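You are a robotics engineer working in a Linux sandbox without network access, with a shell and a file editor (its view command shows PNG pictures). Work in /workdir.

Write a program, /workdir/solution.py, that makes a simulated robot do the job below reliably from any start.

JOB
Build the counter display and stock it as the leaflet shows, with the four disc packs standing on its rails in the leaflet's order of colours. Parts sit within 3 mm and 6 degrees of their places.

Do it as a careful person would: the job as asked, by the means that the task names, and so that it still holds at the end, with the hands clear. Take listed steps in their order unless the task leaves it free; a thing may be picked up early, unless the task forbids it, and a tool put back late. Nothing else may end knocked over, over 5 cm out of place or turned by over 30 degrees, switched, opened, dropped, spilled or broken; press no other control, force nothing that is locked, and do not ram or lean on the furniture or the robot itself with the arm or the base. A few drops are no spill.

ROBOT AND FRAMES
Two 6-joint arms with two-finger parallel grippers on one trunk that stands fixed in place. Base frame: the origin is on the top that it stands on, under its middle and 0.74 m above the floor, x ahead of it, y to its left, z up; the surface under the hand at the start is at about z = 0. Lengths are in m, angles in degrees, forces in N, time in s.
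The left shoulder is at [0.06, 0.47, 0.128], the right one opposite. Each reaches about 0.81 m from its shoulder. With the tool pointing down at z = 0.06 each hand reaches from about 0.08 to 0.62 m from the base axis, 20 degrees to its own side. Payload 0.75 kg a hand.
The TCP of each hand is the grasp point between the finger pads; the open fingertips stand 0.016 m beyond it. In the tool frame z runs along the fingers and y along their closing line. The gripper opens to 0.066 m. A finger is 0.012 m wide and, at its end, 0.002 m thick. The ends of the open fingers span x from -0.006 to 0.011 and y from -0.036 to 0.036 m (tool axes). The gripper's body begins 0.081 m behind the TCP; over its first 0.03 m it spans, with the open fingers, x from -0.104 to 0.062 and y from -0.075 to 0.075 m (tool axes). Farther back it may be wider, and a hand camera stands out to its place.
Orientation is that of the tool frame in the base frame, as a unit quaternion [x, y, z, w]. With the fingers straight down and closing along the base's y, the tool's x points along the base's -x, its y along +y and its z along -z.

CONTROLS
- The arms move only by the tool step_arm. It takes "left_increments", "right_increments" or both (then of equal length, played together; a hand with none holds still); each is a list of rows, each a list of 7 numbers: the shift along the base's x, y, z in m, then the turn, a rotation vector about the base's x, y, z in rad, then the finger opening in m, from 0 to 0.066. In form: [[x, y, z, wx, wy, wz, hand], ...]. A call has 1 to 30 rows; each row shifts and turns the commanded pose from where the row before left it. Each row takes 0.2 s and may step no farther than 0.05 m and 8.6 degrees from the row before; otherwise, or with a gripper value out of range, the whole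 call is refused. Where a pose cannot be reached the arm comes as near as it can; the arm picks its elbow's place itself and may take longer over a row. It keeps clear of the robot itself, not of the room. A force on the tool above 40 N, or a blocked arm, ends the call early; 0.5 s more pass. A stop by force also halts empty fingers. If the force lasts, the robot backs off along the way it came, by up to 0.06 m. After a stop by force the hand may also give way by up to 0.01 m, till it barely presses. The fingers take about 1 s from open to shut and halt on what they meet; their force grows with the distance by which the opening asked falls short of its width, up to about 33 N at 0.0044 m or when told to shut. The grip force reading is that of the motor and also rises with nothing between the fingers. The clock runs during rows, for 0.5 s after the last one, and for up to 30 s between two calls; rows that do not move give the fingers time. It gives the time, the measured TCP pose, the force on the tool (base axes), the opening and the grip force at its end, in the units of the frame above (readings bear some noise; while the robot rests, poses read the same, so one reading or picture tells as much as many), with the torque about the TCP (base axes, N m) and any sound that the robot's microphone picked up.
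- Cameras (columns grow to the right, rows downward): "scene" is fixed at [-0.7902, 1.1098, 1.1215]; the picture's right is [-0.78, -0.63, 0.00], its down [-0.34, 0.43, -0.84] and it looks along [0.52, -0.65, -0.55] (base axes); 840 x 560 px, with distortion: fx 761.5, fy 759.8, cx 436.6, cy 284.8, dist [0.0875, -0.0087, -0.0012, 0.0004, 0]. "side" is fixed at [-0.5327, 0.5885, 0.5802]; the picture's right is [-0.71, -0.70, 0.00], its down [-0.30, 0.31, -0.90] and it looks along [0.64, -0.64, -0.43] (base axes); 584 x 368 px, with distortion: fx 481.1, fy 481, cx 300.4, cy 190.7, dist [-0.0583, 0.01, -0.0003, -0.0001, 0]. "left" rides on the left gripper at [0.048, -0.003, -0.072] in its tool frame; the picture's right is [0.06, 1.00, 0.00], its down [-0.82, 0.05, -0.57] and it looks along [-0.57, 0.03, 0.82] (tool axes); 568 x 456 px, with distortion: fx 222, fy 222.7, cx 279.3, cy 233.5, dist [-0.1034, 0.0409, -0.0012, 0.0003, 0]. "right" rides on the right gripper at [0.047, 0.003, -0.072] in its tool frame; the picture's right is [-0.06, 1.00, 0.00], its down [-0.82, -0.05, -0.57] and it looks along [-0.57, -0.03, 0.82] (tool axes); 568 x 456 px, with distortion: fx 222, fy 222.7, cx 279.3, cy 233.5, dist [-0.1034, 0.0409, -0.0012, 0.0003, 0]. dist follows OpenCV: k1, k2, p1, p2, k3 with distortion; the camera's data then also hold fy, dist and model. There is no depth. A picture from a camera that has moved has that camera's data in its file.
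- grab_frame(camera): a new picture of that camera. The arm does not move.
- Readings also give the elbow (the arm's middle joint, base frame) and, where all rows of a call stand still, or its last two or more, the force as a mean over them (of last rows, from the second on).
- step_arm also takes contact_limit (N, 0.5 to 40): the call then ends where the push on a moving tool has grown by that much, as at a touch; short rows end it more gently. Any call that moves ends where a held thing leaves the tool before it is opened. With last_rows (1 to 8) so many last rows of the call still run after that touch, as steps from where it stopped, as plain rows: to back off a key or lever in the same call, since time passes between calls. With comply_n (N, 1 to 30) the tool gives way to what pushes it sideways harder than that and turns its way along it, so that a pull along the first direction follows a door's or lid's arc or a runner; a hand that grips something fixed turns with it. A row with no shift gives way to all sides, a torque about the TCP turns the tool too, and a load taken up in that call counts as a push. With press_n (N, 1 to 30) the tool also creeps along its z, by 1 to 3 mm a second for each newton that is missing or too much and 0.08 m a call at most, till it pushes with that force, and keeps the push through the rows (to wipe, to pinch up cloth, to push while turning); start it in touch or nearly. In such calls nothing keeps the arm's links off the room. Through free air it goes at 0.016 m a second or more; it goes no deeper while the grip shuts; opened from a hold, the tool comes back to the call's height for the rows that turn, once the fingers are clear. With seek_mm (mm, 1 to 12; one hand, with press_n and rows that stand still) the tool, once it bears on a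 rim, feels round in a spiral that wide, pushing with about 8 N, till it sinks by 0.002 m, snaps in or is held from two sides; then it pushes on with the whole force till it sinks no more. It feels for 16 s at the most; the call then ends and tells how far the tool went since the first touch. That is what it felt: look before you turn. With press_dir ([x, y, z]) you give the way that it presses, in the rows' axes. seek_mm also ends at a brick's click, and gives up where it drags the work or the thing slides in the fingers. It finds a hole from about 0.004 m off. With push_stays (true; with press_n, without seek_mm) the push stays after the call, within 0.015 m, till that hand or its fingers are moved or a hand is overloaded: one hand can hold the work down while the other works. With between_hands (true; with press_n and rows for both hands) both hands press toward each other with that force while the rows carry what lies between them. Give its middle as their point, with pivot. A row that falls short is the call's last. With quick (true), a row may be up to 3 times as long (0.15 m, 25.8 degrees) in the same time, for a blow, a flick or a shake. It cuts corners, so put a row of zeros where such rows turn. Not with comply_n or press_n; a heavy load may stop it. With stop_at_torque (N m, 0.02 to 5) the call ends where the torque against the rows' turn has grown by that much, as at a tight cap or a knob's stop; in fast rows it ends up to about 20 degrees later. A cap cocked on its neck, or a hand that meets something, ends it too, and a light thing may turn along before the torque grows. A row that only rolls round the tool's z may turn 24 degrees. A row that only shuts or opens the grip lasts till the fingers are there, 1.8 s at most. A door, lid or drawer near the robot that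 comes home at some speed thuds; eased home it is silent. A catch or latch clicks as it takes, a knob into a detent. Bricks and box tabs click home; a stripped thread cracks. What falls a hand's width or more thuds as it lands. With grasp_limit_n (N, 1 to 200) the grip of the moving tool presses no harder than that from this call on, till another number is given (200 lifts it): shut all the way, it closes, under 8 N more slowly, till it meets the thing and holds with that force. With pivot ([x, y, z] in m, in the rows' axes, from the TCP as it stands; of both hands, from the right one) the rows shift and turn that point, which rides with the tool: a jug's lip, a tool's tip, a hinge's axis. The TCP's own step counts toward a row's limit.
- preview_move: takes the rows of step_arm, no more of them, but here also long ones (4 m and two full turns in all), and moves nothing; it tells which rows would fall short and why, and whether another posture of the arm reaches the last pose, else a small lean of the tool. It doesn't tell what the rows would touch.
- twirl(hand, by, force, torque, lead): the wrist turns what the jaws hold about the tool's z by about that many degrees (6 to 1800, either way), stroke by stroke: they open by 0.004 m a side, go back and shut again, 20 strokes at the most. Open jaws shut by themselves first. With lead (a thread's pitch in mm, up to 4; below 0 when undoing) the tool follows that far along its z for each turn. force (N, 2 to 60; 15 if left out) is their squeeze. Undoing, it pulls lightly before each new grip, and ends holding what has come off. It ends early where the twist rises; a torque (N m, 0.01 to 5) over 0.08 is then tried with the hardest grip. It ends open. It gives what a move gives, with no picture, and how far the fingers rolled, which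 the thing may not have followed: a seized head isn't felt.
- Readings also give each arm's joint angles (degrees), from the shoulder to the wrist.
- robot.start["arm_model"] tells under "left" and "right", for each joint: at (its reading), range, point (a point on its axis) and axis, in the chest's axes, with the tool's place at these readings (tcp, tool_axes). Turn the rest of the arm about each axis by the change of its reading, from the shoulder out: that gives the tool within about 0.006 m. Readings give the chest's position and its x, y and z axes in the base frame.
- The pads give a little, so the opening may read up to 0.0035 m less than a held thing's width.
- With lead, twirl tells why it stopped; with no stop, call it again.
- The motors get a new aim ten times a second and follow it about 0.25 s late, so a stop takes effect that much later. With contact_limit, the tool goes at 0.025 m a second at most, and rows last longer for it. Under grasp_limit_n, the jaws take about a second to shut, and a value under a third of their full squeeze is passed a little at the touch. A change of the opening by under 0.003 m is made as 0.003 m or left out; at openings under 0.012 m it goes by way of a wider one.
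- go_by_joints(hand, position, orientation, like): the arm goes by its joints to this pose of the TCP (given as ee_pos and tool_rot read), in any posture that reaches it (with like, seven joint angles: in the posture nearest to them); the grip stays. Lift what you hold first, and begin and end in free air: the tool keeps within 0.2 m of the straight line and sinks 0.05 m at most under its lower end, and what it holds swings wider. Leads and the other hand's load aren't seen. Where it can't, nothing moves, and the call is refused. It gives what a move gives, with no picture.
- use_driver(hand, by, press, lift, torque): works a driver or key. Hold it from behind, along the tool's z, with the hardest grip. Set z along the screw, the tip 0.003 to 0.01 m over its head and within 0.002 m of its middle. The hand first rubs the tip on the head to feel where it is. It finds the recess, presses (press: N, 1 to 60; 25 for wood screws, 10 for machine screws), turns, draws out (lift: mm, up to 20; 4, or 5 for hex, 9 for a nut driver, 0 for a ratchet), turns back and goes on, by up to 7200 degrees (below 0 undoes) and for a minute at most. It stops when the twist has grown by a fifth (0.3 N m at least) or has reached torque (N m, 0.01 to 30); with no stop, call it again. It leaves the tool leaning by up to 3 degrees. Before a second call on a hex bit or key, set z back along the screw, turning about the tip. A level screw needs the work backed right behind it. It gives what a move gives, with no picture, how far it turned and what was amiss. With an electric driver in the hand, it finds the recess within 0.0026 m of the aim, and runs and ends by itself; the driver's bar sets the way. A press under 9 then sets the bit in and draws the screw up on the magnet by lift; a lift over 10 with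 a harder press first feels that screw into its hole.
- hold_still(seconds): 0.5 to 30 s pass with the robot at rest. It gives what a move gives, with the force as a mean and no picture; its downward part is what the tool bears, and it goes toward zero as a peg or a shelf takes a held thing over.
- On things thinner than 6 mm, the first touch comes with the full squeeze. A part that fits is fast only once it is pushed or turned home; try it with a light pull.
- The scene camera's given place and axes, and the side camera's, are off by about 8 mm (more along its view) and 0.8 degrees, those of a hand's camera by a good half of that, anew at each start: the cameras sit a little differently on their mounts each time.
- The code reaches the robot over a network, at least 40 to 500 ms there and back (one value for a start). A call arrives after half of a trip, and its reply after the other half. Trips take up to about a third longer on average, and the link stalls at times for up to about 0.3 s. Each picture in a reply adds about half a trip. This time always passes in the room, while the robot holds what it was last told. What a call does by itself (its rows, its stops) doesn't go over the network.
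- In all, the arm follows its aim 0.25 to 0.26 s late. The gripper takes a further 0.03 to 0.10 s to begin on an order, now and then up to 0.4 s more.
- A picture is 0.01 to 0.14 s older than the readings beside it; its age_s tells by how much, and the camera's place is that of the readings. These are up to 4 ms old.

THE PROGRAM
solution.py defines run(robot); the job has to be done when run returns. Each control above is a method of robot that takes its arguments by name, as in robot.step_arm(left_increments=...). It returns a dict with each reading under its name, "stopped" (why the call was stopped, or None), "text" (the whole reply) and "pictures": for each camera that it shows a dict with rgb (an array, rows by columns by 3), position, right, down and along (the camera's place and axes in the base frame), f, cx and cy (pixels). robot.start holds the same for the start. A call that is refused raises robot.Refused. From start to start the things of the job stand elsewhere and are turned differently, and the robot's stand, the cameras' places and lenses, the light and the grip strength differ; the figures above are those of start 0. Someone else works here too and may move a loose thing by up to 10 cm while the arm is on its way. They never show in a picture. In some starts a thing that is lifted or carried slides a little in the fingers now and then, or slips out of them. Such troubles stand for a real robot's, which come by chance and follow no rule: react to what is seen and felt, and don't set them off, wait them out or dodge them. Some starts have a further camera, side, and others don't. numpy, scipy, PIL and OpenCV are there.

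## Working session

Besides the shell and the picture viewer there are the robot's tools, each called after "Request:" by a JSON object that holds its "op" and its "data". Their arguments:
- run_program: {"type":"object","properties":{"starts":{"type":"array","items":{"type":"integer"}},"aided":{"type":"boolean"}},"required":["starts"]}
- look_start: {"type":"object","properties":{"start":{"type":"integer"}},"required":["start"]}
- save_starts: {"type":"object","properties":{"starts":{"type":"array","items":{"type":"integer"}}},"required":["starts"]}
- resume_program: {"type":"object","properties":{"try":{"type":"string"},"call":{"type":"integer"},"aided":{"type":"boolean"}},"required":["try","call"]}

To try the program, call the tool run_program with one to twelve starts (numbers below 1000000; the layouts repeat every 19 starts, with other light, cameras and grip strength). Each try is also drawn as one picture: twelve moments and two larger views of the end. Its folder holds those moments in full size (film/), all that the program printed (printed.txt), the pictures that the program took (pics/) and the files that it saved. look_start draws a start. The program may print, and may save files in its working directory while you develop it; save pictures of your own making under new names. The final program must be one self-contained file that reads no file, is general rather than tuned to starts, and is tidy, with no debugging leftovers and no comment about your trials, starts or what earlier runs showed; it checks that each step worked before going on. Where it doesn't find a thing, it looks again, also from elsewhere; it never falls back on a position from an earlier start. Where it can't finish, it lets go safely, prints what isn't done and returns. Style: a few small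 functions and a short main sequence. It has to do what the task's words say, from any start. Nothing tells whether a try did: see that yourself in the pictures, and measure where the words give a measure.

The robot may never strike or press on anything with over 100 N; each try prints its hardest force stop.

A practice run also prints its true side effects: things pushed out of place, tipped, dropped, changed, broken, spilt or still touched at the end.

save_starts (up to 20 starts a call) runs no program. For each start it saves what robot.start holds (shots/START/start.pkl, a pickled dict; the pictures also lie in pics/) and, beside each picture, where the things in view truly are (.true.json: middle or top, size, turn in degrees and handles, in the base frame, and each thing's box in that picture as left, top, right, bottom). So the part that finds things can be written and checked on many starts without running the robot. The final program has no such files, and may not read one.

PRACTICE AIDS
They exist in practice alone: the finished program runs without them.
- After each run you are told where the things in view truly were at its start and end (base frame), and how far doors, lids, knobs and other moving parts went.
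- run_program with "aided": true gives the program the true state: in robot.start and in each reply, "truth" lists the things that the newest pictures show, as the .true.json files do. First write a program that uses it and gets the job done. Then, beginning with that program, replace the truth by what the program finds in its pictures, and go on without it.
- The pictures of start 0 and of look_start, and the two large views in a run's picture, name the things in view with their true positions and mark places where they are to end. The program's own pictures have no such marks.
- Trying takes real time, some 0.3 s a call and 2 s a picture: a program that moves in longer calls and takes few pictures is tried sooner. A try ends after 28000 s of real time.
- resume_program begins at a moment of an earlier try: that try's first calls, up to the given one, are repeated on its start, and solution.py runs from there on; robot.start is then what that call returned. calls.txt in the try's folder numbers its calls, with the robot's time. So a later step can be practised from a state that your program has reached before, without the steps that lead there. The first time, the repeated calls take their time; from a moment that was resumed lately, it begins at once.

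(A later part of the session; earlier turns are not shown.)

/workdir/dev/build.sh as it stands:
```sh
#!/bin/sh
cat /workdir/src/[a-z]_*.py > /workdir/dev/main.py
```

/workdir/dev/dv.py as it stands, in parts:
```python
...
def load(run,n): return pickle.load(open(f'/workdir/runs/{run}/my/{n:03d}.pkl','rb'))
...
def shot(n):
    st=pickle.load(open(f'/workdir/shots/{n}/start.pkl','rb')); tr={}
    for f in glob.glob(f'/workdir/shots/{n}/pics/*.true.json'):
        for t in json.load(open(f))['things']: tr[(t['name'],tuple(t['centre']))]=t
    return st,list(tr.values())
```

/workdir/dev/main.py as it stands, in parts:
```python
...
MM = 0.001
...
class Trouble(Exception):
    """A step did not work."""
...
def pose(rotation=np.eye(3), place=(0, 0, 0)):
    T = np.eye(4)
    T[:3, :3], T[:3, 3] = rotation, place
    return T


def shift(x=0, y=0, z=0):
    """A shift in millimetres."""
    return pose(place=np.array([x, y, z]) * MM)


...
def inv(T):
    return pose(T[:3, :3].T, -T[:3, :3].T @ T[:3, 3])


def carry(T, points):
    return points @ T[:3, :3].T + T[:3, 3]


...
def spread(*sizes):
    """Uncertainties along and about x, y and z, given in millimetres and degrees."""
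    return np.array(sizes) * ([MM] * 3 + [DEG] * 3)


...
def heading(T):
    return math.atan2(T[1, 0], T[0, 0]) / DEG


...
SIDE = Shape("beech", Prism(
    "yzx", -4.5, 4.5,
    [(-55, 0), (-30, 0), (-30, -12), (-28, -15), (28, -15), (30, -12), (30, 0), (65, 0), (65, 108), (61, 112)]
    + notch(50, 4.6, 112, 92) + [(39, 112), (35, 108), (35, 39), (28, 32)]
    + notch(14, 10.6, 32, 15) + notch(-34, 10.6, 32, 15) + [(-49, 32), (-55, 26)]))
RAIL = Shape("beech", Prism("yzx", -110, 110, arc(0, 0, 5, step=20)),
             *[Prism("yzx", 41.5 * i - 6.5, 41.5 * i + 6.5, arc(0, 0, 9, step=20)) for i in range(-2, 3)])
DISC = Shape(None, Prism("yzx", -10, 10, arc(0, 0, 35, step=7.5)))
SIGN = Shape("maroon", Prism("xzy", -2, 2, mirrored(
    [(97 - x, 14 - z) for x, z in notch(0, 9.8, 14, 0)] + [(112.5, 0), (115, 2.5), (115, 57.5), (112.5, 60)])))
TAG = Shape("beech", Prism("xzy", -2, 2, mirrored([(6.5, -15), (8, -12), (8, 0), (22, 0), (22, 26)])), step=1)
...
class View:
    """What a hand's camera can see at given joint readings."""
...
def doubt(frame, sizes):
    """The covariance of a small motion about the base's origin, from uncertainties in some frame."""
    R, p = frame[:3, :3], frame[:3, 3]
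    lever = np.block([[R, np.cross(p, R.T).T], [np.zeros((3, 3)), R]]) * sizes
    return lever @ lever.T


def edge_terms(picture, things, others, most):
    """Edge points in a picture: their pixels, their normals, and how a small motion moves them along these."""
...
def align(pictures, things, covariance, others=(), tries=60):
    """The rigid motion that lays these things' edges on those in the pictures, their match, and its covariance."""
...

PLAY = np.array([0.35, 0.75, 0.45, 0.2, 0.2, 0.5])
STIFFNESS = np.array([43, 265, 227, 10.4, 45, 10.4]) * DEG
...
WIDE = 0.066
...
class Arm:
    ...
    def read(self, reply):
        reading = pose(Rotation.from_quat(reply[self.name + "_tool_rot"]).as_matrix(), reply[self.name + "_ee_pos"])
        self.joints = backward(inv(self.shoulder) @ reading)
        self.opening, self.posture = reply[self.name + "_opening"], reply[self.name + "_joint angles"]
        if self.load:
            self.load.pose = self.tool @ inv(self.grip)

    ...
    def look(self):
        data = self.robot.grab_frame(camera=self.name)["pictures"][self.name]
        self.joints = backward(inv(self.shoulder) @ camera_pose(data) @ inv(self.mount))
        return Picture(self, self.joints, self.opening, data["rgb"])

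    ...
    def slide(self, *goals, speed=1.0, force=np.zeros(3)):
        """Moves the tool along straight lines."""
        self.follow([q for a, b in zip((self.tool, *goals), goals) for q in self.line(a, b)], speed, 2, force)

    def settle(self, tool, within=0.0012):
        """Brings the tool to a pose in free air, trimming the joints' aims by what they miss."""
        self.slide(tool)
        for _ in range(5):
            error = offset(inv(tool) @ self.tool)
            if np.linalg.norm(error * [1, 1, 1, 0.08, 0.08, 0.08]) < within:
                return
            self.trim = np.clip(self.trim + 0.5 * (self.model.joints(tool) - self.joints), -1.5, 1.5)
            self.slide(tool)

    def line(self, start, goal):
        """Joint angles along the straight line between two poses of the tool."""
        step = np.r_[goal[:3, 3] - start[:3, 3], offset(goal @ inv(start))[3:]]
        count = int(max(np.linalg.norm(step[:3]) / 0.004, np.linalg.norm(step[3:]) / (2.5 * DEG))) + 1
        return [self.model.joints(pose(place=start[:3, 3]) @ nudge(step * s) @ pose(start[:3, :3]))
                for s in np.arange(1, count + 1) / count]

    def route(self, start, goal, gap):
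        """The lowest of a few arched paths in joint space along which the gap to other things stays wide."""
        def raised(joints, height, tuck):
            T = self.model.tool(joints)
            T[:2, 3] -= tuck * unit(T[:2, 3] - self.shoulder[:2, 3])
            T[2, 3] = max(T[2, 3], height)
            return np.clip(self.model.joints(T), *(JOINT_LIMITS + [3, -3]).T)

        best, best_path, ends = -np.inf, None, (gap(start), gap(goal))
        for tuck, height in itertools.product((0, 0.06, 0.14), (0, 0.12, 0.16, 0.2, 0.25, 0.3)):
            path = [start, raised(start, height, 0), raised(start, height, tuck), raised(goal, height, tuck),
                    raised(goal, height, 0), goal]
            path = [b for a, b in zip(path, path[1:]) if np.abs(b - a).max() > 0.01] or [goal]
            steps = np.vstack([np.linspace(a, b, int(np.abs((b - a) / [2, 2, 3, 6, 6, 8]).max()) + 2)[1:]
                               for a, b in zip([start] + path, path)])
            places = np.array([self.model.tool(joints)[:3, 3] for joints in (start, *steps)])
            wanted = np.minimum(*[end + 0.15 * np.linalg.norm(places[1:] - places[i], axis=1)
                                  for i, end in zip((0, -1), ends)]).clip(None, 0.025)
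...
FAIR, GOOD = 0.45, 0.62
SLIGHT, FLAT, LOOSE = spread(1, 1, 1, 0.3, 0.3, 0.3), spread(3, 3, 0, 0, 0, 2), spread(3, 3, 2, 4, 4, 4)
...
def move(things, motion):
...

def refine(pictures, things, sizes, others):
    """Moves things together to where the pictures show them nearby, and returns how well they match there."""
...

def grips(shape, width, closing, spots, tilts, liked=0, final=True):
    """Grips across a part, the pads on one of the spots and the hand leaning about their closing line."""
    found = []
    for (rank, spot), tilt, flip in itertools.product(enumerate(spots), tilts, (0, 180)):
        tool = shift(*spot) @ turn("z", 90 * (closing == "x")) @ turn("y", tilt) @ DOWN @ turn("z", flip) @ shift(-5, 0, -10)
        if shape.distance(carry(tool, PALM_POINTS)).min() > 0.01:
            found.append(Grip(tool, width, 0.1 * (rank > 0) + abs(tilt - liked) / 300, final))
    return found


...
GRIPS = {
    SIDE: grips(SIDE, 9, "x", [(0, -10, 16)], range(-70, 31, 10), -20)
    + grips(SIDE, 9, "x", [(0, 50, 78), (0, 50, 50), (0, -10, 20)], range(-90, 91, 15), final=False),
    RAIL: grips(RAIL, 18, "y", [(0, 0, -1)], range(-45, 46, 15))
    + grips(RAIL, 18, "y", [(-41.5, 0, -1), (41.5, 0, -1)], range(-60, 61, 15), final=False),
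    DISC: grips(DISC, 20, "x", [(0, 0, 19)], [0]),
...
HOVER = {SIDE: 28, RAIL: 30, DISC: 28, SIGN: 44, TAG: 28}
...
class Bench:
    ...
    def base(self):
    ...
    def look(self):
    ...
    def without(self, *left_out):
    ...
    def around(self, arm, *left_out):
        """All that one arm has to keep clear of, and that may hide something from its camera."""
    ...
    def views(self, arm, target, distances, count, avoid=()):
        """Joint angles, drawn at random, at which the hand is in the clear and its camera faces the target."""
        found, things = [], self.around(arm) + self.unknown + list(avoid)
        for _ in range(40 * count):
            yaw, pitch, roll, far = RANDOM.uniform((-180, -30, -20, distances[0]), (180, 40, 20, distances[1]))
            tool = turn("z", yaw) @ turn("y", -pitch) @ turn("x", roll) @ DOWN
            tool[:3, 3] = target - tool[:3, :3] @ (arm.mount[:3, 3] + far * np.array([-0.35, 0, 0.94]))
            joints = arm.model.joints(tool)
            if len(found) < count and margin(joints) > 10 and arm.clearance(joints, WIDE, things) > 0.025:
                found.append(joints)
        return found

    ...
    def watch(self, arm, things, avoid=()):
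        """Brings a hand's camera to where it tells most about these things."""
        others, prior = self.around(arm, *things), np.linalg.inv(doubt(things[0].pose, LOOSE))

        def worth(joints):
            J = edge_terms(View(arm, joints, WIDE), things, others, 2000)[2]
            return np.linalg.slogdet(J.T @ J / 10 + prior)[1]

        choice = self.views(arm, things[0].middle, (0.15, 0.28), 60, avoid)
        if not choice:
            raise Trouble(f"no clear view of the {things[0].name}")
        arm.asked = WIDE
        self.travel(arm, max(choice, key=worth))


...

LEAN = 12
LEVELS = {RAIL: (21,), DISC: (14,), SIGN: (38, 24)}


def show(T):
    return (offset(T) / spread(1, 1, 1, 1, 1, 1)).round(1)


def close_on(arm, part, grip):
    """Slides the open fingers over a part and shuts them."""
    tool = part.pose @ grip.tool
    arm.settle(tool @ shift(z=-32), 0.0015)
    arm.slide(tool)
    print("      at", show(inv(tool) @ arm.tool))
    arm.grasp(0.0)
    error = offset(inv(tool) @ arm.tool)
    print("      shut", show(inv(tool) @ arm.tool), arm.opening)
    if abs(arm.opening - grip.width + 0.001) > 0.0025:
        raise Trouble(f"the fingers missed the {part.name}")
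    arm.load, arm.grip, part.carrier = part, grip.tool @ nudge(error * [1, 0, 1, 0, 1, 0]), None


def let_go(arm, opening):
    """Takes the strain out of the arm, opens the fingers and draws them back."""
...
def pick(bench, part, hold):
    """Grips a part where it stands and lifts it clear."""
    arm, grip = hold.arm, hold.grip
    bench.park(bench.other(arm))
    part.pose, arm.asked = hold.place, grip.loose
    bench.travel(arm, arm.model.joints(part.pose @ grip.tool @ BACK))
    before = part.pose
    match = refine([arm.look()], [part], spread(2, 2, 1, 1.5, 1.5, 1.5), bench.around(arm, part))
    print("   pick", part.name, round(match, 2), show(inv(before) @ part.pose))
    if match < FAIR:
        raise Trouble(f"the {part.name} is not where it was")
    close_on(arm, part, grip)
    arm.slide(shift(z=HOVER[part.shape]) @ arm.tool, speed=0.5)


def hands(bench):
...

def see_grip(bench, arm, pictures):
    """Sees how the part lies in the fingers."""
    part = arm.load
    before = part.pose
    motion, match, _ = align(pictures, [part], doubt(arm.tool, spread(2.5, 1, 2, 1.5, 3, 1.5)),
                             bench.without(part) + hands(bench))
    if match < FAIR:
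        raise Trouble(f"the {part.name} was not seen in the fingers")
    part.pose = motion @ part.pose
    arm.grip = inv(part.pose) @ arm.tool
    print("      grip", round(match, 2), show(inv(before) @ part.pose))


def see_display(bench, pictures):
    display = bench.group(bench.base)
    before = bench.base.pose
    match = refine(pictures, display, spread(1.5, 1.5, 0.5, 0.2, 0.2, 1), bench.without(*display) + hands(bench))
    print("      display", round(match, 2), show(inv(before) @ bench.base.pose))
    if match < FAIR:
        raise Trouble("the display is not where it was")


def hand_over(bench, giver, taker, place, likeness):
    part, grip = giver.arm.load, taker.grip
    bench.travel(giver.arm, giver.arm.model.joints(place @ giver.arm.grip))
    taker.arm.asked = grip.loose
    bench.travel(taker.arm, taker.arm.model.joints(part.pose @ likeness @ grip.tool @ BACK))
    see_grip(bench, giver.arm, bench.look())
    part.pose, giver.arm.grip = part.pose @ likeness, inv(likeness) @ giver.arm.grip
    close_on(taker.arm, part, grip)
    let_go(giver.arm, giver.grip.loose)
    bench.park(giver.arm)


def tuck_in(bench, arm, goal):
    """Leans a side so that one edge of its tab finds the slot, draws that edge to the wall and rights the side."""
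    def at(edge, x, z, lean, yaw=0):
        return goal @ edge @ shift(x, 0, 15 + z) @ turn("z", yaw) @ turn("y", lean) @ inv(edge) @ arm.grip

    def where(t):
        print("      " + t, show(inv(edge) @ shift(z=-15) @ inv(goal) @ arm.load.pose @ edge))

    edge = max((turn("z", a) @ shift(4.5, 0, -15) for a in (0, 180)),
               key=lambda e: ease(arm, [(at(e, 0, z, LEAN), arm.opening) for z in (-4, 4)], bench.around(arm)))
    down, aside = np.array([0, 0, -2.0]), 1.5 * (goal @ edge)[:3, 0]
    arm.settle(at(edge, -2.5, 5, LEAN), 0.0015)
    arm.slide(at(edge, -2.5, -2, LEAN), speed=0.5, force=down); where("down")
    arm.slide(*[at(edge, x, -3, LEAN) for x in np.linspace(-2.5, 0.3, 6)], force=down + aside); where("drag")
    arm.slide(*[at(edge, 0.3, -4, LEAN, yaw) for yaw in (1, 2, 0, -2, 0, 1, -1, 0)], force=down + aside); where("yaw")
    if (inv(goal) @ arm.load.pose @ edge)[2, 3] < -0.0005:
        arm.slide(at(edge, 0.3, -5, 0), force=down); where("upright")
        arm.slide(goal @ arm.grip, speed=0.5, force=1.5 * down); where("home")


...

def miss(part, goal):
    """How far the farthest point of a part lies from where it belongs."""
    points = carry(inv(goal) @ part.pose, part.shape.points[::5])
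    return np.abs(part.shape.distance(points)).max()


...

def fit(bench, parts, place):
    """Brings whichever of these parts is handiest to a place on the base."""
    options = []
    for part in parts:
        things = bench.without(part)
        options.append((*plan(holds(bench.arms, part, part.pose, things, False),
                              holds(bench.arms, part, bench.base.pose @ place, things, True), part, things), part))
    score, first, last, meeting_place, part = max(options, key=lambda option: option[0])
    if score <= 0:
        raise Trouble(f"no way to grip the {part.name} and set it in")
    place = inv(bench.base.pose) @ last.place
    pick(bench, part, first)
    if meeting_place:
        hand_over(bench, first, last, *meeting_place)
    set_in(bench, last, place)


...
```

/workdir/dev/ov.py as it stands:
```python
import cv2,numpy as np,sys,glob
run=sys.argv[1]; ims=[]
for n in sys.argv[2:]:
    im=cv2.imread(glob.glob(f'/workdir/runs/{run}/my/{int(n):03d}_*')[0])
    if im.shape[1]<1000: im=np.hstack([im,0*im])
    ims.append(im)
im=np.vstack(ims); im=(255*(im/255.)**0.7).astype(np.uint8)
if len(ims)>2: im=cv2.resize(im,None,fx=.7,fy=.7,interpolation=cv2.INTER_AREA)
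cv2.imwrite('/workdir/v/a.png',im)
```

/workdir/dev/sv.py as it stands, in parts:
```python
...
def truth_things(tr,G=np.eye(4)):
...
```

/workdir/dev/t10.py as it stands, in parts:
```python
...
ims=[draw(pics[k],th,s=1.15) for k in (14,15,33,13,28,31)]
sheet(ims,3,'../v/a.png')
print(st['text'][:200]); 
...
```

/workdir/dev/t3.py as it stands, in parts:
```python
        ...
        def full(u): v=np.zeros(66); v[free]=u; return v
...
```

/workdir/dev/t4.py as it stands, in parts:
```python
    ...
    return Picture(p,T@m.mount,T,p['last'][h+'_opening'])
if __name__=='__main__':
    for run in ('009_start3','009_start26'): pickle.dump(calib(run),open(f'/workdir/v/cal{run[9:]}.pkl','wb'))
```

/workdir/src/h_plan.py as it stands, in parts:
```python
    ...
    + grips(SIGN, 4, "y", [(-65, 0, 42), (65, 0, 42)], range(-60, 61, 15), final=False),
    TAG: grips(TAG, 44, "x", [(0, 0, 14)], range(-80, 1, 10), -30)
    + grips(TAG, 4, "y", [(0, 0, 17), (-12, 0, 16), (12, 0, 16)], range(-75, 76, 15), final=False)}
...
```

View /workdir/v/a.png

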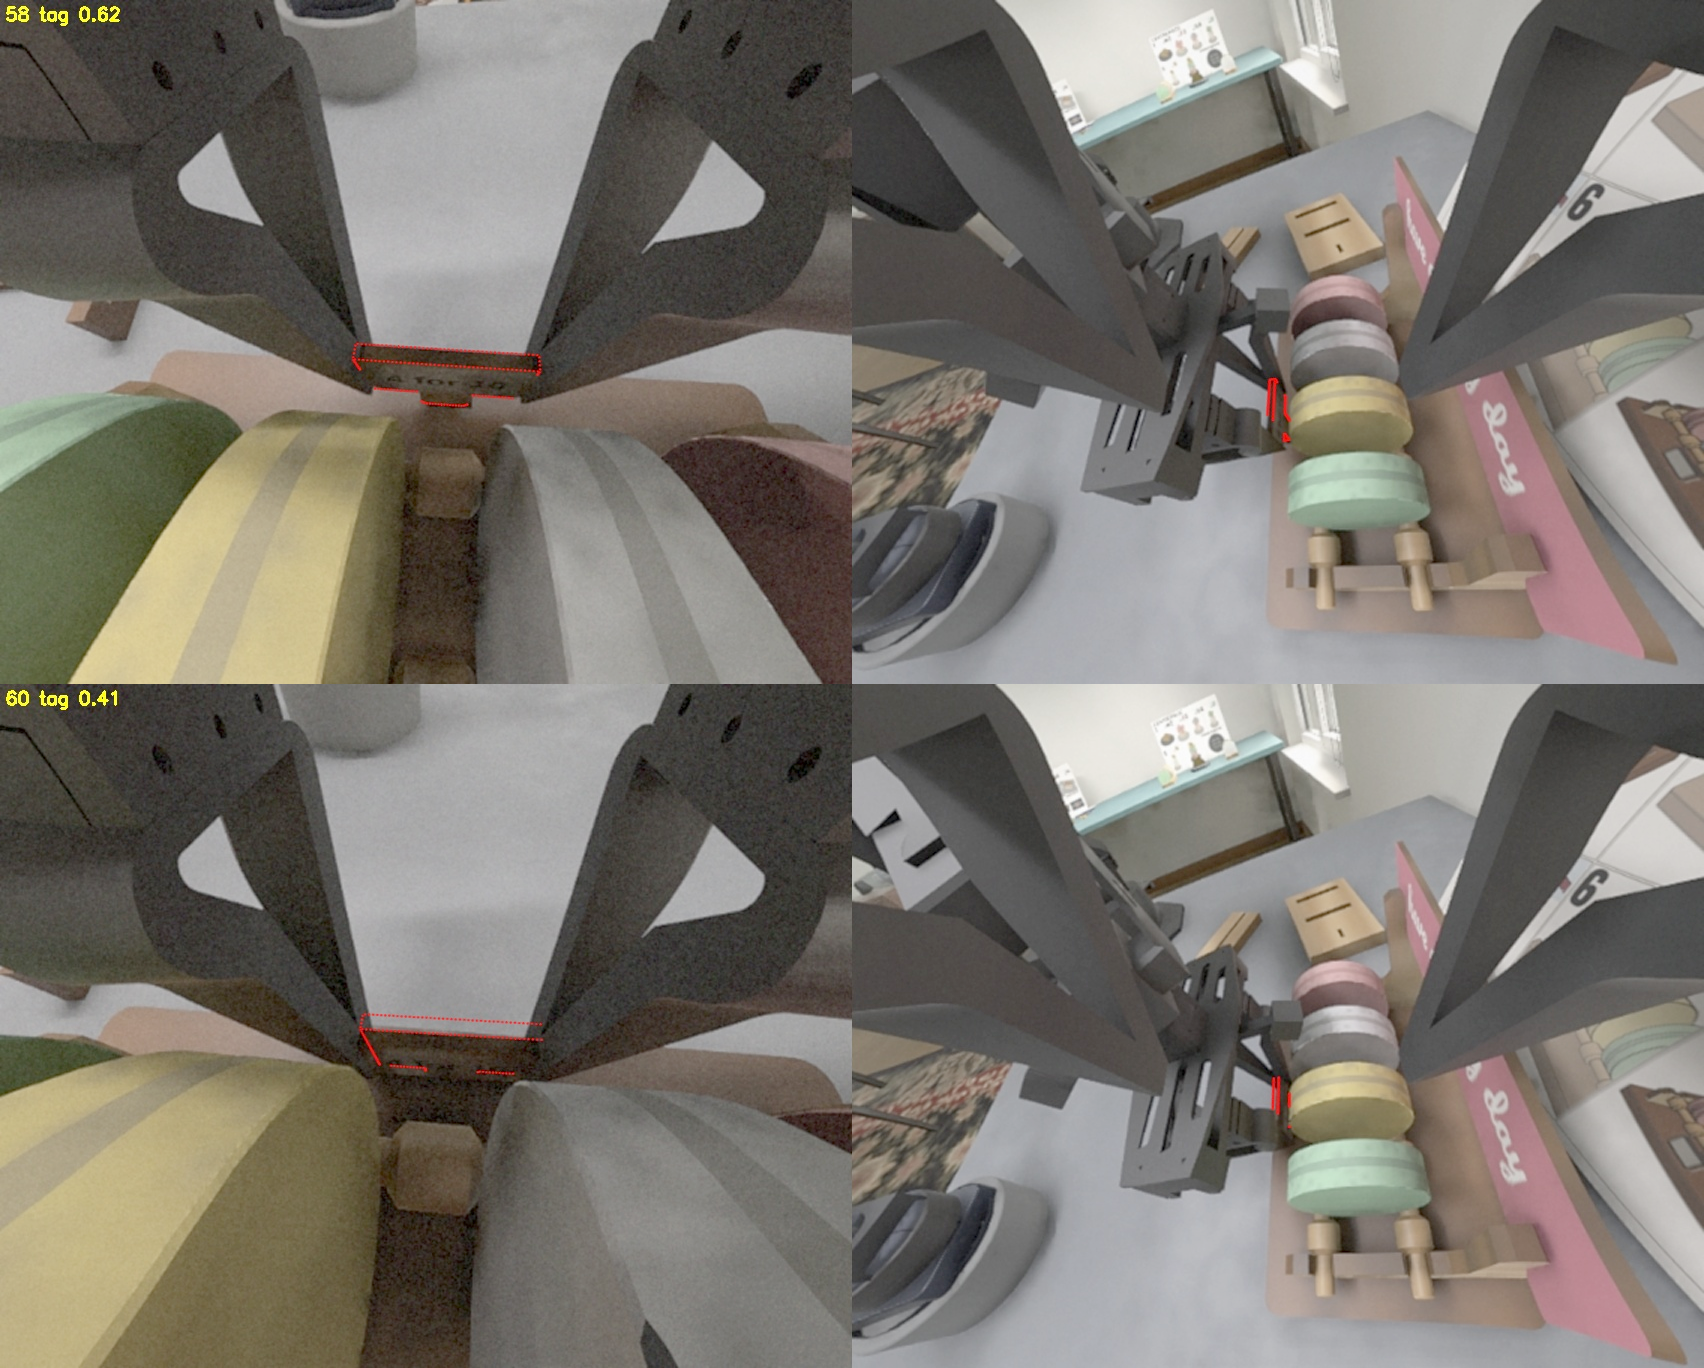

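```bash
cd /workdir && grep -A36 "^sign" runs/019_start41/debug.txt; ls runs/019_start41/my | grep sign | tr '\n' ' '; grep -A28 "^side" runs/019_start43/debug.txt | tail -32
```

```text
sign  0.89 left 0.94 tilt 15 elbow 138 left 0.94 tilt 15 elbow 61  48 54
   pick sign 0.91 [ 0.1  1.2  0.2  0.8 -0.  -0.1]
      at [0.5 0.1 0.6 0.2 0.1 0. ]
      shut [ 0.2 -0.5  0.9  0.2  0.1  0.2] 0.0031
      display 0.62 [-2.3 -0.4 -1.6  0.1  0.2 -0.1]
      grip 0.76 [ 1.7  0.2 -0.5 -0.4 -0.1  0.4]
      lowered [ 3.8  0.8  7.5  0.7 -1.1 -0. ]
      display 0.6 [ 1.2  0.1  0.4  0.   0.1 -0.1]
      grip 0.77 [ 1.2 -0.3  0.4 -0.5 -2.4  0.1]
   set sign [ 3.5  0.4  7.6  0.2 -3.5  0.1] 14.1
      display 0.62 [-0.8 -0.  -0.3  0.   0.   0. ]
      grip 0.77 [ 0.2  0.4 -0.3  0.4 -0.4 -0.1]
      lowered [ 5.3  0.3 14.8  0.7 -1.9 -0.1]
      display 0.59 [1.2 0.  0.2 0.1 0.1 0. ]
      grip 0.77 [-1.9 -0.3 -0.1 -0.6  2.1  0.1]
   set sign [ 2.1  0.1 14.4  0.   0.2 -0. ] 14.7
      display 0.63 [-0.8  0.1 -0.4 -0.1 -0.  -0. ]
      grip 0.78 [ 0.1  0.4 -0.5  0.2 -0.2 -0.1]
      lowered [ 5.7  0.6 14.8  0.7 -2.  -0.3]
      display 0.58 [ 0.9 -0.1  0.4  0.   0.  -0. ]
      grip 0.76 [-2.3 -0.   0.1 -0.5  2.2  0.2]
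   set sign [ 2.4  0.7 14.4  0.2  0.1 -0. ] 14.6
      display 0.63 [-0.8  0.1 -0.3 -0.1 -0.  -0. ]
      grip 0.79 [ 0.4  0.5 -0.   0.4 -0.4 -0.2]
      lowered [ 5.7  0.8 14.9  0.8 -1.7 -0.3]
      display 0.58 [ 1.1 -0.   0.2  0.   0.   0.1]
      grip 0.74 [-1.6 -0.2 -0.4 -0.6  1.8  0.3]
   set sign [ 3.1  0.7 14.3  0.2  0.1 -0.1] 14.5
      display 0.62 [-0.9  0.1 -0.3 -0.  -0.1 -0.1]
      grip 0.79 [ 0.2  0.5  0.   0.3 -0.2 -0.3]
      lowered [ 1.9  0.   1.1  0.  -0.2 -0.4]
      display 0.58 [ 0.  -0.2 -0.2  0.   0.1 -0.1]
      grip 0.83 [-0.8  0.2 -0.5 -0.1  0.4  0.2]
   set sign [ 0.9  0.4  0.7 -0.1  0.1 -0.1] 1.3
      opened [-1.6  0.7  0.  -0.2 -0.5 -0.1]
      back [  0.2   0.8 -51.5   0.    0.1  -0.3]
   left 0.82 [ 0.9  0.   1.1 -0.2  0.2 -0.1]
053_sign.jpg 055_sign.jpg 057_sign.jpg 059_sign.jpg 061_sign.jpg 063_sign.jpg 065_sign.jpg 067_sign.jpg 069_sign.jpg 071_sign.jpg 073_sign.jpg 074_sign.jpg       back [ -1.7   0.6 -51.3  -0.   -0.2  -0.4]
   left 0.79 [ 0.1 -0.1 -1.3  0.3  0.2 -0.1]
CHECKPOINT 126 side
side  0.78 left 0.88 tilt 10 elbow 103 left 0.88 tilt 10 elbow 86  39 16
   pick side 0.85 [-0.6 -0.8  0.9 -0.1 -0.2 -0.5]
      at [-0.3  2.3  1.7 -0.2  0.2 -0.2]
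      shut [-0.9  2.7  2.  -0.2 -0.  -0.3] 0.008
      display 0.8 [ 0.1  1.8 -0.1  0.2 -0.   0.3]
      grip 0.76 [-1.3  1.3 -1.8  0.1  0.3 -0.3]
      down [-1.6 -1.4 -0.2 -0.2 11.7 -0. ]
      drag [ 0.8 -0.8 -0.4 -0.3 11.9  0.3]
      yaw [ 1.1 -0.4 -1.5 -0.3 11.9  0.1]
      upright [ 0.8  0.3 -1.8 -0.4 -0.4 -0. ]
      home [ 1.1  2.6 -5.7  0.2 -0.5  0.3]
      display 0.81 [ 0.1 -0.3 -0.1  0.1  0.  -0.1]
      grip 0.66 [-0.4 -2.8  1.9 -9.1  0.9 -0.4]
   set side [ 0.5  0.  11.2 -9.   0.3 -0.1] 18.5
      display 0.8 [-0.2  0.1  0.1  0.  -0.   0.1]
      grip 0.74 [ 0.4 -0.3 -0.1  0.1 -0.8 -0.2]
      down [-2.2  0.7 -1.   0.  11.9 -0.1]
      drag [-0.2 -0.8 -1.8 -0.  12.2  0.1]
      yaw [-0.3 -0.5 -3.8 -0.1 11.9  0.1]
      upright [ 0.9 -0.1 -6.8  0.1 -0.1 -0. ]
      home [  0.4   0.2 -14.4   0.1  -0.3   0.6]
      display 0.84 [-0.5 -0.1 -0.1 -0.  -0.   0.1]
      grip 0.75 [ 0.2  0.2  0.2  0.2 -0.  -0.3]
   set side [0.4 0.3 0.9 0.1 0.3 0.1] 1.3
      opened [-0.9  0.  -0.  -0.  -0.2  0. ]
      back [ -2.    1.1 -49.3  -0.6  -0.1  -0.1]
   left 0.78 [-0.   0.3  0.4  0.2  0.1  0.2]
CHECKPOINT 167 side
rail  0.79 right 0.86 tilt 15 elbow 131 right 0.92 tilt 15 elbow 74  32 20
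```

```bash
cd /workdir
python - <<'E'
p='src/j_handle.py'; s=open(p).read()
a=s.index("LEAN = 12"); b=s.index("def show(")
s=s[:a]+'''LEAN = 12
ENTRIES = {RAIL: (21, 2.5, 3), DISC: (14, 3, 4), SIGN: (38, 1.4, 1.1), TAG: (18, 1.5, 0.28)}
PRESS = np.array([0, 0, -2.0])


'''+s[b:]
a=s.index("    before = part.pose\n    match = refine([arm.look()]"); b=s.index("    close_on(arm, part, grip)\n    arm.slide(shift(z=HOVER")
s=s[:a]+'''    before = part.pose
    pictures, group = [arm.look()], bench.group(part.carrier or part)
    m1 = refine(pictures, group, spread(4, 4, 0.5, 0.4, 0.4, 2), bench.around(arm, *group))
    match = refine(pictures, [part], spread(1.5, 1.5, 0.3, 1, 1, 1), bench.around(arm, part))
    print("   pick", part.name, round(m1, 2), round(match, 2), show(inv(before) @ part.pose))
    if min(m1, match) < FAIR:
        raise Trouble(f"the {part.name} is not where it was")
'''+s[b:]
a=s.index("def see_grip("); b=s.index("def hand_over(")
s=s[:a]+'''def see_grip(bench, arm, pictures):
    """Sees how the part lies in the fingers, searching wider where it seems to have slid; returns the match."""
    part, best = arm.load, (0.0, np.eye(4))
    before = part.pose
    for slack, handicap in ((1, 0), (3, 0.06), (8, 0.12)):
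        sizes = spread(1.5 * slack, 1, 1.5 * slack, 1, 2.5 * slack, 1)
        motion, match, _ = align(pictures, [part], doubt(arm.tool @ shift(5, 0, 10), sizes), bench.without(part) + hands(bench))
        if match - handicap > best[0]:
            best = match - handicap, motion
        if best[0] > GOOD + 0.06:
            break
    if best[0] > FAIR:
        part.pose = best[1] @ part.pose
        arm.grip = inv(part.pose) @ arm.tool
    print("      grip", slack, round(best[0], 2), show(inv(before) @ part.pose))
    return best[0]


def see_display(bench):
    """A picture from each hand, with its camera's place corrected by what it shows of the display."""
    pictures, display = bench.look(), bench.group(bench.base)
    frame = [thing for thing in display if thing.shape is not DISC]
    others, before = bench.without(*frame) + hands(bench), bench.base.pose
    motion, match, _ = align(pictures, frame, doubt(before, spread(2, 2, 0.3, 0.1, 0.1, 1)), others)
    if match < FAIR:
        raise Trouble("the display is not where it was")
    move(display, motion)
    print("      display", round(match, 2), show(inv(before) @ bench.base.pose))
    for picture in pictures:
        motion, match, _ = align([picture], frame, doubt(picture.camera, spread(1, 1, 1, 0.2, 0.2, 0.2)), others, 10)
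        print("         camera", round(match, 2), show(inv(before) @ motion @ before))
        if match > FAIR:
            picture.camera = inv(motion) @ picture.camera
    return pictures


'''+s[b:]
s=s.replace('''    see_grip(bench, giver.arm, bench.look())
''','''    if see_grip(bench, giver.arm, bench.look()) < FAIR:
        raise Trouble(f"the {part.name} was not seen in the fingers")
''')
a=s.index("    down, aside = np.array([0, 0, -2.0])"); b=s.index("def miss(")
s=s[:a]+'''    drag = PRESS + 1.5 * (goal @ edge)[:3, 0]
    arm.settle(at(edge, -2.5, 5, LEAN), 0.0015)
    arm.slide(at(edge, -2.5, -2, LEAN), speed=0.5, force=PRESS); where("down")
    arm.slide(*[at(edge, x, -3, LEAN) for x in np.linspace(-2.5, 0.3, 6)], force=drag); where("drag")
    arm.slide(*[at(edge, 0.3, -4, LEAN, yaw) for yaw in (1, 2, 0, -2, 0, 1, -1, 0)], force=drag); where("yaw")
    for depth, needed in ((-5, -1.5), (-10, -3), (-15, -8)):
        if (inv(goal) @ arm.load.pose @ edge)[2, 3] > needed * MM:
            return False
        arm.slide(at(edge, 0.3, depth, 0), force=PRESS); where("deeper")
    return True


def feel_in(bench, arm, goal):
    """Lowers a part step by step; where it is held up, it is lifted and tried wherever the opening may still be."""
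    height, *window = ENTRIES[arm.load.shape]
    spots = np.stack(np.meshgrid(*[np.arange(-4, 4.01, 0.1)] * 2), -1)
    chance, aim, bias = np.exp(-0.5 * ((spots / 1.3) ** 2).sum(2)), np.zeros(2), np.zeros(2)
    arm.settle(goal @ shift(z=height) @ arm.grip)
    for _ in range(30):
        target = max(height - 5, -2)
        arm.slide(goal @ shift(*(aim + bias), target) @ arm.grip, speed=0.7)
        *landed, height = (inv(goal) @ arm.load.pose)[:3, 3] / MM
        print("      feel", aim.round(1), show(inv(goal) @ arm.load.pose))
        if height < 2.5:
            arm.slide(goal @ shift(*landed) @ arm.grip, force=PRESS)
            return True
        bias = np.clip(bias + 0.5 * (aim - landed), -2.5, 2.5)
        if height > target + 2.5:
            for tried, weight in ((landed, 0.85), (aim, 0.15)):
                chance *= 1 - weight * np.exp(-0.5 * (((spots - tried) / window) ** 2).sum(2))
            aim = spots.reshape(-1, 2)[cv2.GaussianBlur(chance, (0, 0), 7 * window[0], None, 7 * window[1]).argmax()]
            arm.slide(shift(z=2.5) @ arm.tool, goal @ shift(*(aim + bias), height + 2.5) @ arm.grip)
            height += 1
    return False


'''+s[b:]
a=s.index("    for _ in range(5):\n        pictures = bench.look()"); b=s.index("def fit(")
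s=s[:a]+'''    for _ in range(5):
        if see_grip(bench, arm, see_display(bench)) < FAIR:
            raise Trouble(f"the {part.name} was not seen in the fingers")
        if (tuck_in if part.shape is SIDE else feel_in)(bench, arm, base.pose @ place):
            see_grip(bench, arm, see_display(bench))
            print("   set", part.name, show(inv(base.pose @ place) @ part.pose), round(miss(part, base.pose @ place) / MM, 1))
            if miss(part, base.pose @ place) < 0.004:
                let_go(arm, hold.grip.snug)
                pictures = see_display(bench)
                part.pose, part.carrier = base.pose @ place, base
                motion, match, _ = align(pictures, [part], doubt(part.pose, LOOSE), bench.without(part) + hands(bench))
                print("   left", round(match, 2), show(inv(part.pose) @ motion @ part.pose))
                return
        arm.slide(pose(place=[0, 0, (hover @ base.pose @ place)[2, 3] - part.pose[2, 3]]) @ arm.tool, speed=0.5)
    raise Trouble(f"the {part.name} did not go in")


'''+s[b:]
open(p,'w').write(s)

p='src/i_bench.py'; s=open(p).read()
a=s.index("        others, prior = self.around(arm, *things)"); b=s.index("        if not choice:")
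s=s[:a]+'''        others, prior = self.around(arm, *things), np.linalg.inv(doubt(things[0].pose, LOOSE))

        def worth(joints):
            pixels, _, J = edge_terms(View(arm, joints, WIDE), things, others, 2000)
            J = J[np.unique(pixels // 4, axis=0, return_index=True)[1]]
            return np.linalg.slogdet(J.T @ J / 4 + prior)[1]

        choice = self.views(arm, things[0].middle, (0.15, 0.28), 120, avoid)
'''+s[b:]
s=s.replace("(180, 40, 20, distances[1])","(180, 45, 20, distances[1])")
open(p,'w').write(s)

p='src/h_plan.py'; s=open(p).read()
s=s.replace("def grips(shape, width, closing, spots, tilts, liked=0, final=True):","def grips(shape, width, closing, spots, tilts, liked=0, final=True, flipped=0.0):")
s=s.replace("0.1 * (rank > 0) + abs(tilt - liked) / 300, final))","0.1 * (rank > 0) + abs(tilt - liked) / 300 + flipped * (flip > 0), final))")
open(p,'w').write(s)
p='src/e_arm.py'; s=open(p).read()
s=s.replace("PLAY = np.array([0.35, 0.75, 0.45, 0.2, 0.2, 0.5])","PLAY = np.array([0.35, 0.65, 0.4, 0.2, 0.2, 0.5])")
s=s.replace("itertools.product((0, 0.06, 0.14), (0, 0.12, 0.16, 0.2, 0.25, 0.3))","itertools.product((0, 0.06, 0.14), (0.15, 0.2, 0.25, 0.3))")
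open(p,'w').write(s)
E
sh dev/build.sh; cd dev; python - <<'E'
from main import *
for g in GRIPS[TAG][:18]:
    cam=carry(g.tool,np.array([0.048,0,-0.072])); print((cam/MM).round(), round(g.cost,2), g.final)
E
```

```text
[ -0. -88. -14.] 0.17 True
[ -0. -73.  71.] 0.17 True
[ -0. -92.   2.] 0.13 True
[ -0. -62.  82.] 0.13 True
[ -0. -93.  18.] 0.1 True
[ -0. -50.  92.] 0.1 True
[ -0. -90.  34.] 0.07 True
[ -0. -35. 100.] 0.07 True
[ -0. -86.  49.] 0.03 True
[ -0. -20. 104.] 0.03 True
[ -0. -78.  64.] 0.0 True
[ -0.  -4. 107.] 0.0 True
[ -0. -68.  76.] 0.03 True
[ -0.  12. 106.] 0.03 True
[ -0. -57.  87.] 0.07 True
[ -0.  28. 102.] 0.07 True
[ -0. -43.  96.] 0.1 True
[-0. 43. 96.] 0.1 True
```

```bash
cd /workdir && sed -i 's/range(-80, 1, 10), -30)/range(-80, 1, 10), -30, flipped=0.5)/' src/h_plan.py && sh dev/build.sh && cat dev/t12.py && cd dev && python - <<'E'
from sv import *
for n in range(19):
    tr=shot(n)[1]; b=[t for t in truth_things(tr) if t.name=='base'][0]
    print(n,(b.pose[:2,3]/MM).round(),round(heading(b.pose)), 'tag at',(carry(b.pose,np.array([0,-.0617,0]))[:2]/MM).round())
E
```

```text
from sv import *
for n in map(int,sys.argv[1:]):
    st,tr=shot(n); arms=[A0(st,h) for h in('left','right')]; T=truth_things(tr); t0=time.time()
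    L=[t for t in T if t.name=='leaflet'][0]; B=[t for t in T if t.name=='base'][0].pose
    T+=[Thing('tent',TENT,L.pose@turn('x',29.5)@shift(z=-5)),Thing('mast',MAST,np.eye(4)),Thing('wall',WALL,np.eye(4)),Thing('stand',STAND,shift(60,470)),Thing('stand',STAND,shift(60,-470))]
    print('start',n,B[:2,3].round(2),round(heading(B)))
    G={'side':[shift(-97),shift(97)],'rail':[shift(0,14,20),shift(0,-34,20)],'disc':[shift(41.5*(i-1.5),-10,52) for i in range(4)],'sign':[shift(0,50,78)],'tag':[shift(0,-61.7,0)]}
    for k,gs in G.items():
        for part,g in zip([t for t in T if t.name==k],gs):
            o=[t for t in T if t is not part]
            try: plan(holds(arms,part,part.pose,o,False),holds(arms,part,B@g,o,True),part,o)
            except Trouble as e: print('   !!!',e)
            part.pose=B@g
    print('time',round(time.time()-t0))
0 [238.  52.] -8 tag at [230.  -9.]
1 [260.  23.] -150 tag at [229.  76.]
2 [310.  20.] -90 tag at [249.  20.]
3 [281.  20.] -87 tag at [220.  17.]
4 [352.  19.] -101 tag at [292.  30.]
5 [238. -27.] -92 tag at [177. -25.]
6 [409. -16.] 98 tag at [470.  -8.]
7 [290.  23.] -79 tag at [230.  12.]
8 [302.  28.] -89 tag at [241.  27.]
9 [220. -29.] -146 tag at [186.  22.]
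10 [329.  20.] -98 tag at [268.  28.]
11 [244.  10.] 157 tag at [268.  66.]
12 [252.  26.] -3 tag at [249. -35.]
13 [365. -25.] -91 tag at [304. -24.]
14 [338.   6.] -11 tag at [327. -54.]
15 [377.  32.] -92 tag at [316.  34.]
16 [349. -43.] -88 tag at [288. -45.]
17 [310. -34.] -94 tag at [249. -30.]
18 [196. -30.] 101 tag at [256. -19.]
```

```bash
cd /workdir/dev && export OMP_NUM_THREADS=1; (python t12.py 0 1 2 3 4 5 6 7 8 9 > ../v/p1.txt 2>&1 &) ; python t12.py 10 11 12 13 14 15 16 17 18 > ../v/p2.txt 2>&1; sleep 15; cat ../v/p1.txt ../v/p2.txt | awk '/^start/ || ($1!="time" && $2<0.45)'
```

```text
start 0 [0.24 0.05] -8
tag   0.08 left 0.31 tilt 10 elbow 97 left 0.25 tilt 10 elbow 47  44 11
start 1 [0.26 0.02] -150
sign  0.29 left 0.87 tilt 30 elbow 102 left 0.34 tilt 30 elbow 37  46 52
start 2 [0.31 0.02] -90
side  0.37 left 0.90 tilt 20 elbow 123 left 0.41 tilt 20 elbow 31  27 11
start 3 [0.28 0.02] -87
side  0.39 left 0.90 tilt 20 elbow 124 left 0.44 tilt 20 elbow 33  25 20
start 4 [0.35 0.02] -101
disc  0.25 right 1.00 tilt 0 elbow 87 left 1.00 tilt 0 elbow 64 HANDOVER 2 2
start 5 [ 0.24 -0.03] -92
side  0.20 left 0.94 tilt 15 elbow 57 right 0.69 tilt 60 elbow 109 HANDOVER 37 13
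start 6 [ 0.41 -0.02] 98
side  0.00  37 1
disc  0.18 right 1.00 tilt 0 elbow 135 left 0.73 tilt 20 elbow 54 HANDOVER 2 2
tag   0.00  33 0
start 7 [0.29 0.02] -79
side  0.23 left 0.63 tilt 50 elbow 137 left 0.36 tilt 50 elbow 32  36 15
tag   0.38 left 0.60 tilt 40 elbow 124 left 0.64 tilt 40 elbow 72  34 12
start 8 [0.3  0.03] -89
tag   0.38 left 0.60 tilt 40 elbow 116 left 0.64 tilt 40 elbow 83  28 12
start 9 [ 0.22 -0.03] -146
sign  0.22 left 0.87 tilt 30 elbow 143 right 0.87 tilt 30 elbow 97 HANDOVER 54 34
start 10 [0.33 0.02] -98
start 11 [0.24 0.01] 157
start 12 [0.25 0.03] -3
side  0.21 left 1.00 tilt 0 elbow 67 right 0.67 tilt 70 elbow 98 HANDOVER 41 12
tag   0.00  43 10
start 13 [ 0.37 -0.03] -91
side  0.00  44 6
tag   0.43 left 0.63 tilt 30 elbow 95 left 0.68 tilt 30 elbow 61  28 20
start 14 [0.34 0.01] -11
side  0.21 left 1.00 tilt 0 elbow 70 right 0.67 tilt 70 elbow 92 HANDOVER 33 10
tag   0.00  38 11
start 15 [0.38 0.03] -92
start 16 [ 0.35 -0.04] -88
side  0.21 left 1.00 tilt 0 elbow 66 right 0.67 tilt 70 elbow 113 HANDOVER 34 11
start 17 [ 0.31 -0.03] -94
side  0.21 left 1.00 tilt 0 elbow 69 right 0.67 tilt 70 elbow 108 HANDOVER 43 12
start 18 [ 0.2  -0.03] 101
side  0.16 left 0.94 tilt 15 elbow 62 right 0.54 tilt 50 elbow 70 HANDOVER 39 7
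tag   0.38 left 0.65 tilt 20 elbow 81 left 0.59 tilt 20 elbow 48  58 12
```

```bash
cd /workdir/dev && cat > t14.py <<'E'
from sv import *
def top(T,lab,extra=()):
    im=np.full((480,640,3),255,np.uint8)
    px=lambda p:np.c_[320-p[:,1]*560,440-p[:,0]*560].astype(int)
    for t,c in [(t,(0,0,0)) for t in T]+[(t,(0,0,255)) for t in extra]:
        for u in px(carry(t.pose,t.shape.points)): cv2.circle(im,tuple(u.tolist()),0,c,-1)
    for y in(.47,-.47): cv2.circle(im,tuple(px(np.array([[.06,y]]))[0].tolist()),int(.58*560),(255,100,0),1)
    cv2.circle(im,(320,440),30,(0,0,0)); cv2.putText(im,lab,(5,20),0,.7,(0,0,255)); return im
if __name__=='__main__':
    ims=[top(truth_things(shot(n)[1]),str(n)) for n in(6,12,13,14)]
    cv2.imwrite('../v/a.png',np.vstack([np.hstack(ims[:2]),np.hstack(ims[2:])]))
E
python t14.py
```

```text
(no output)
```

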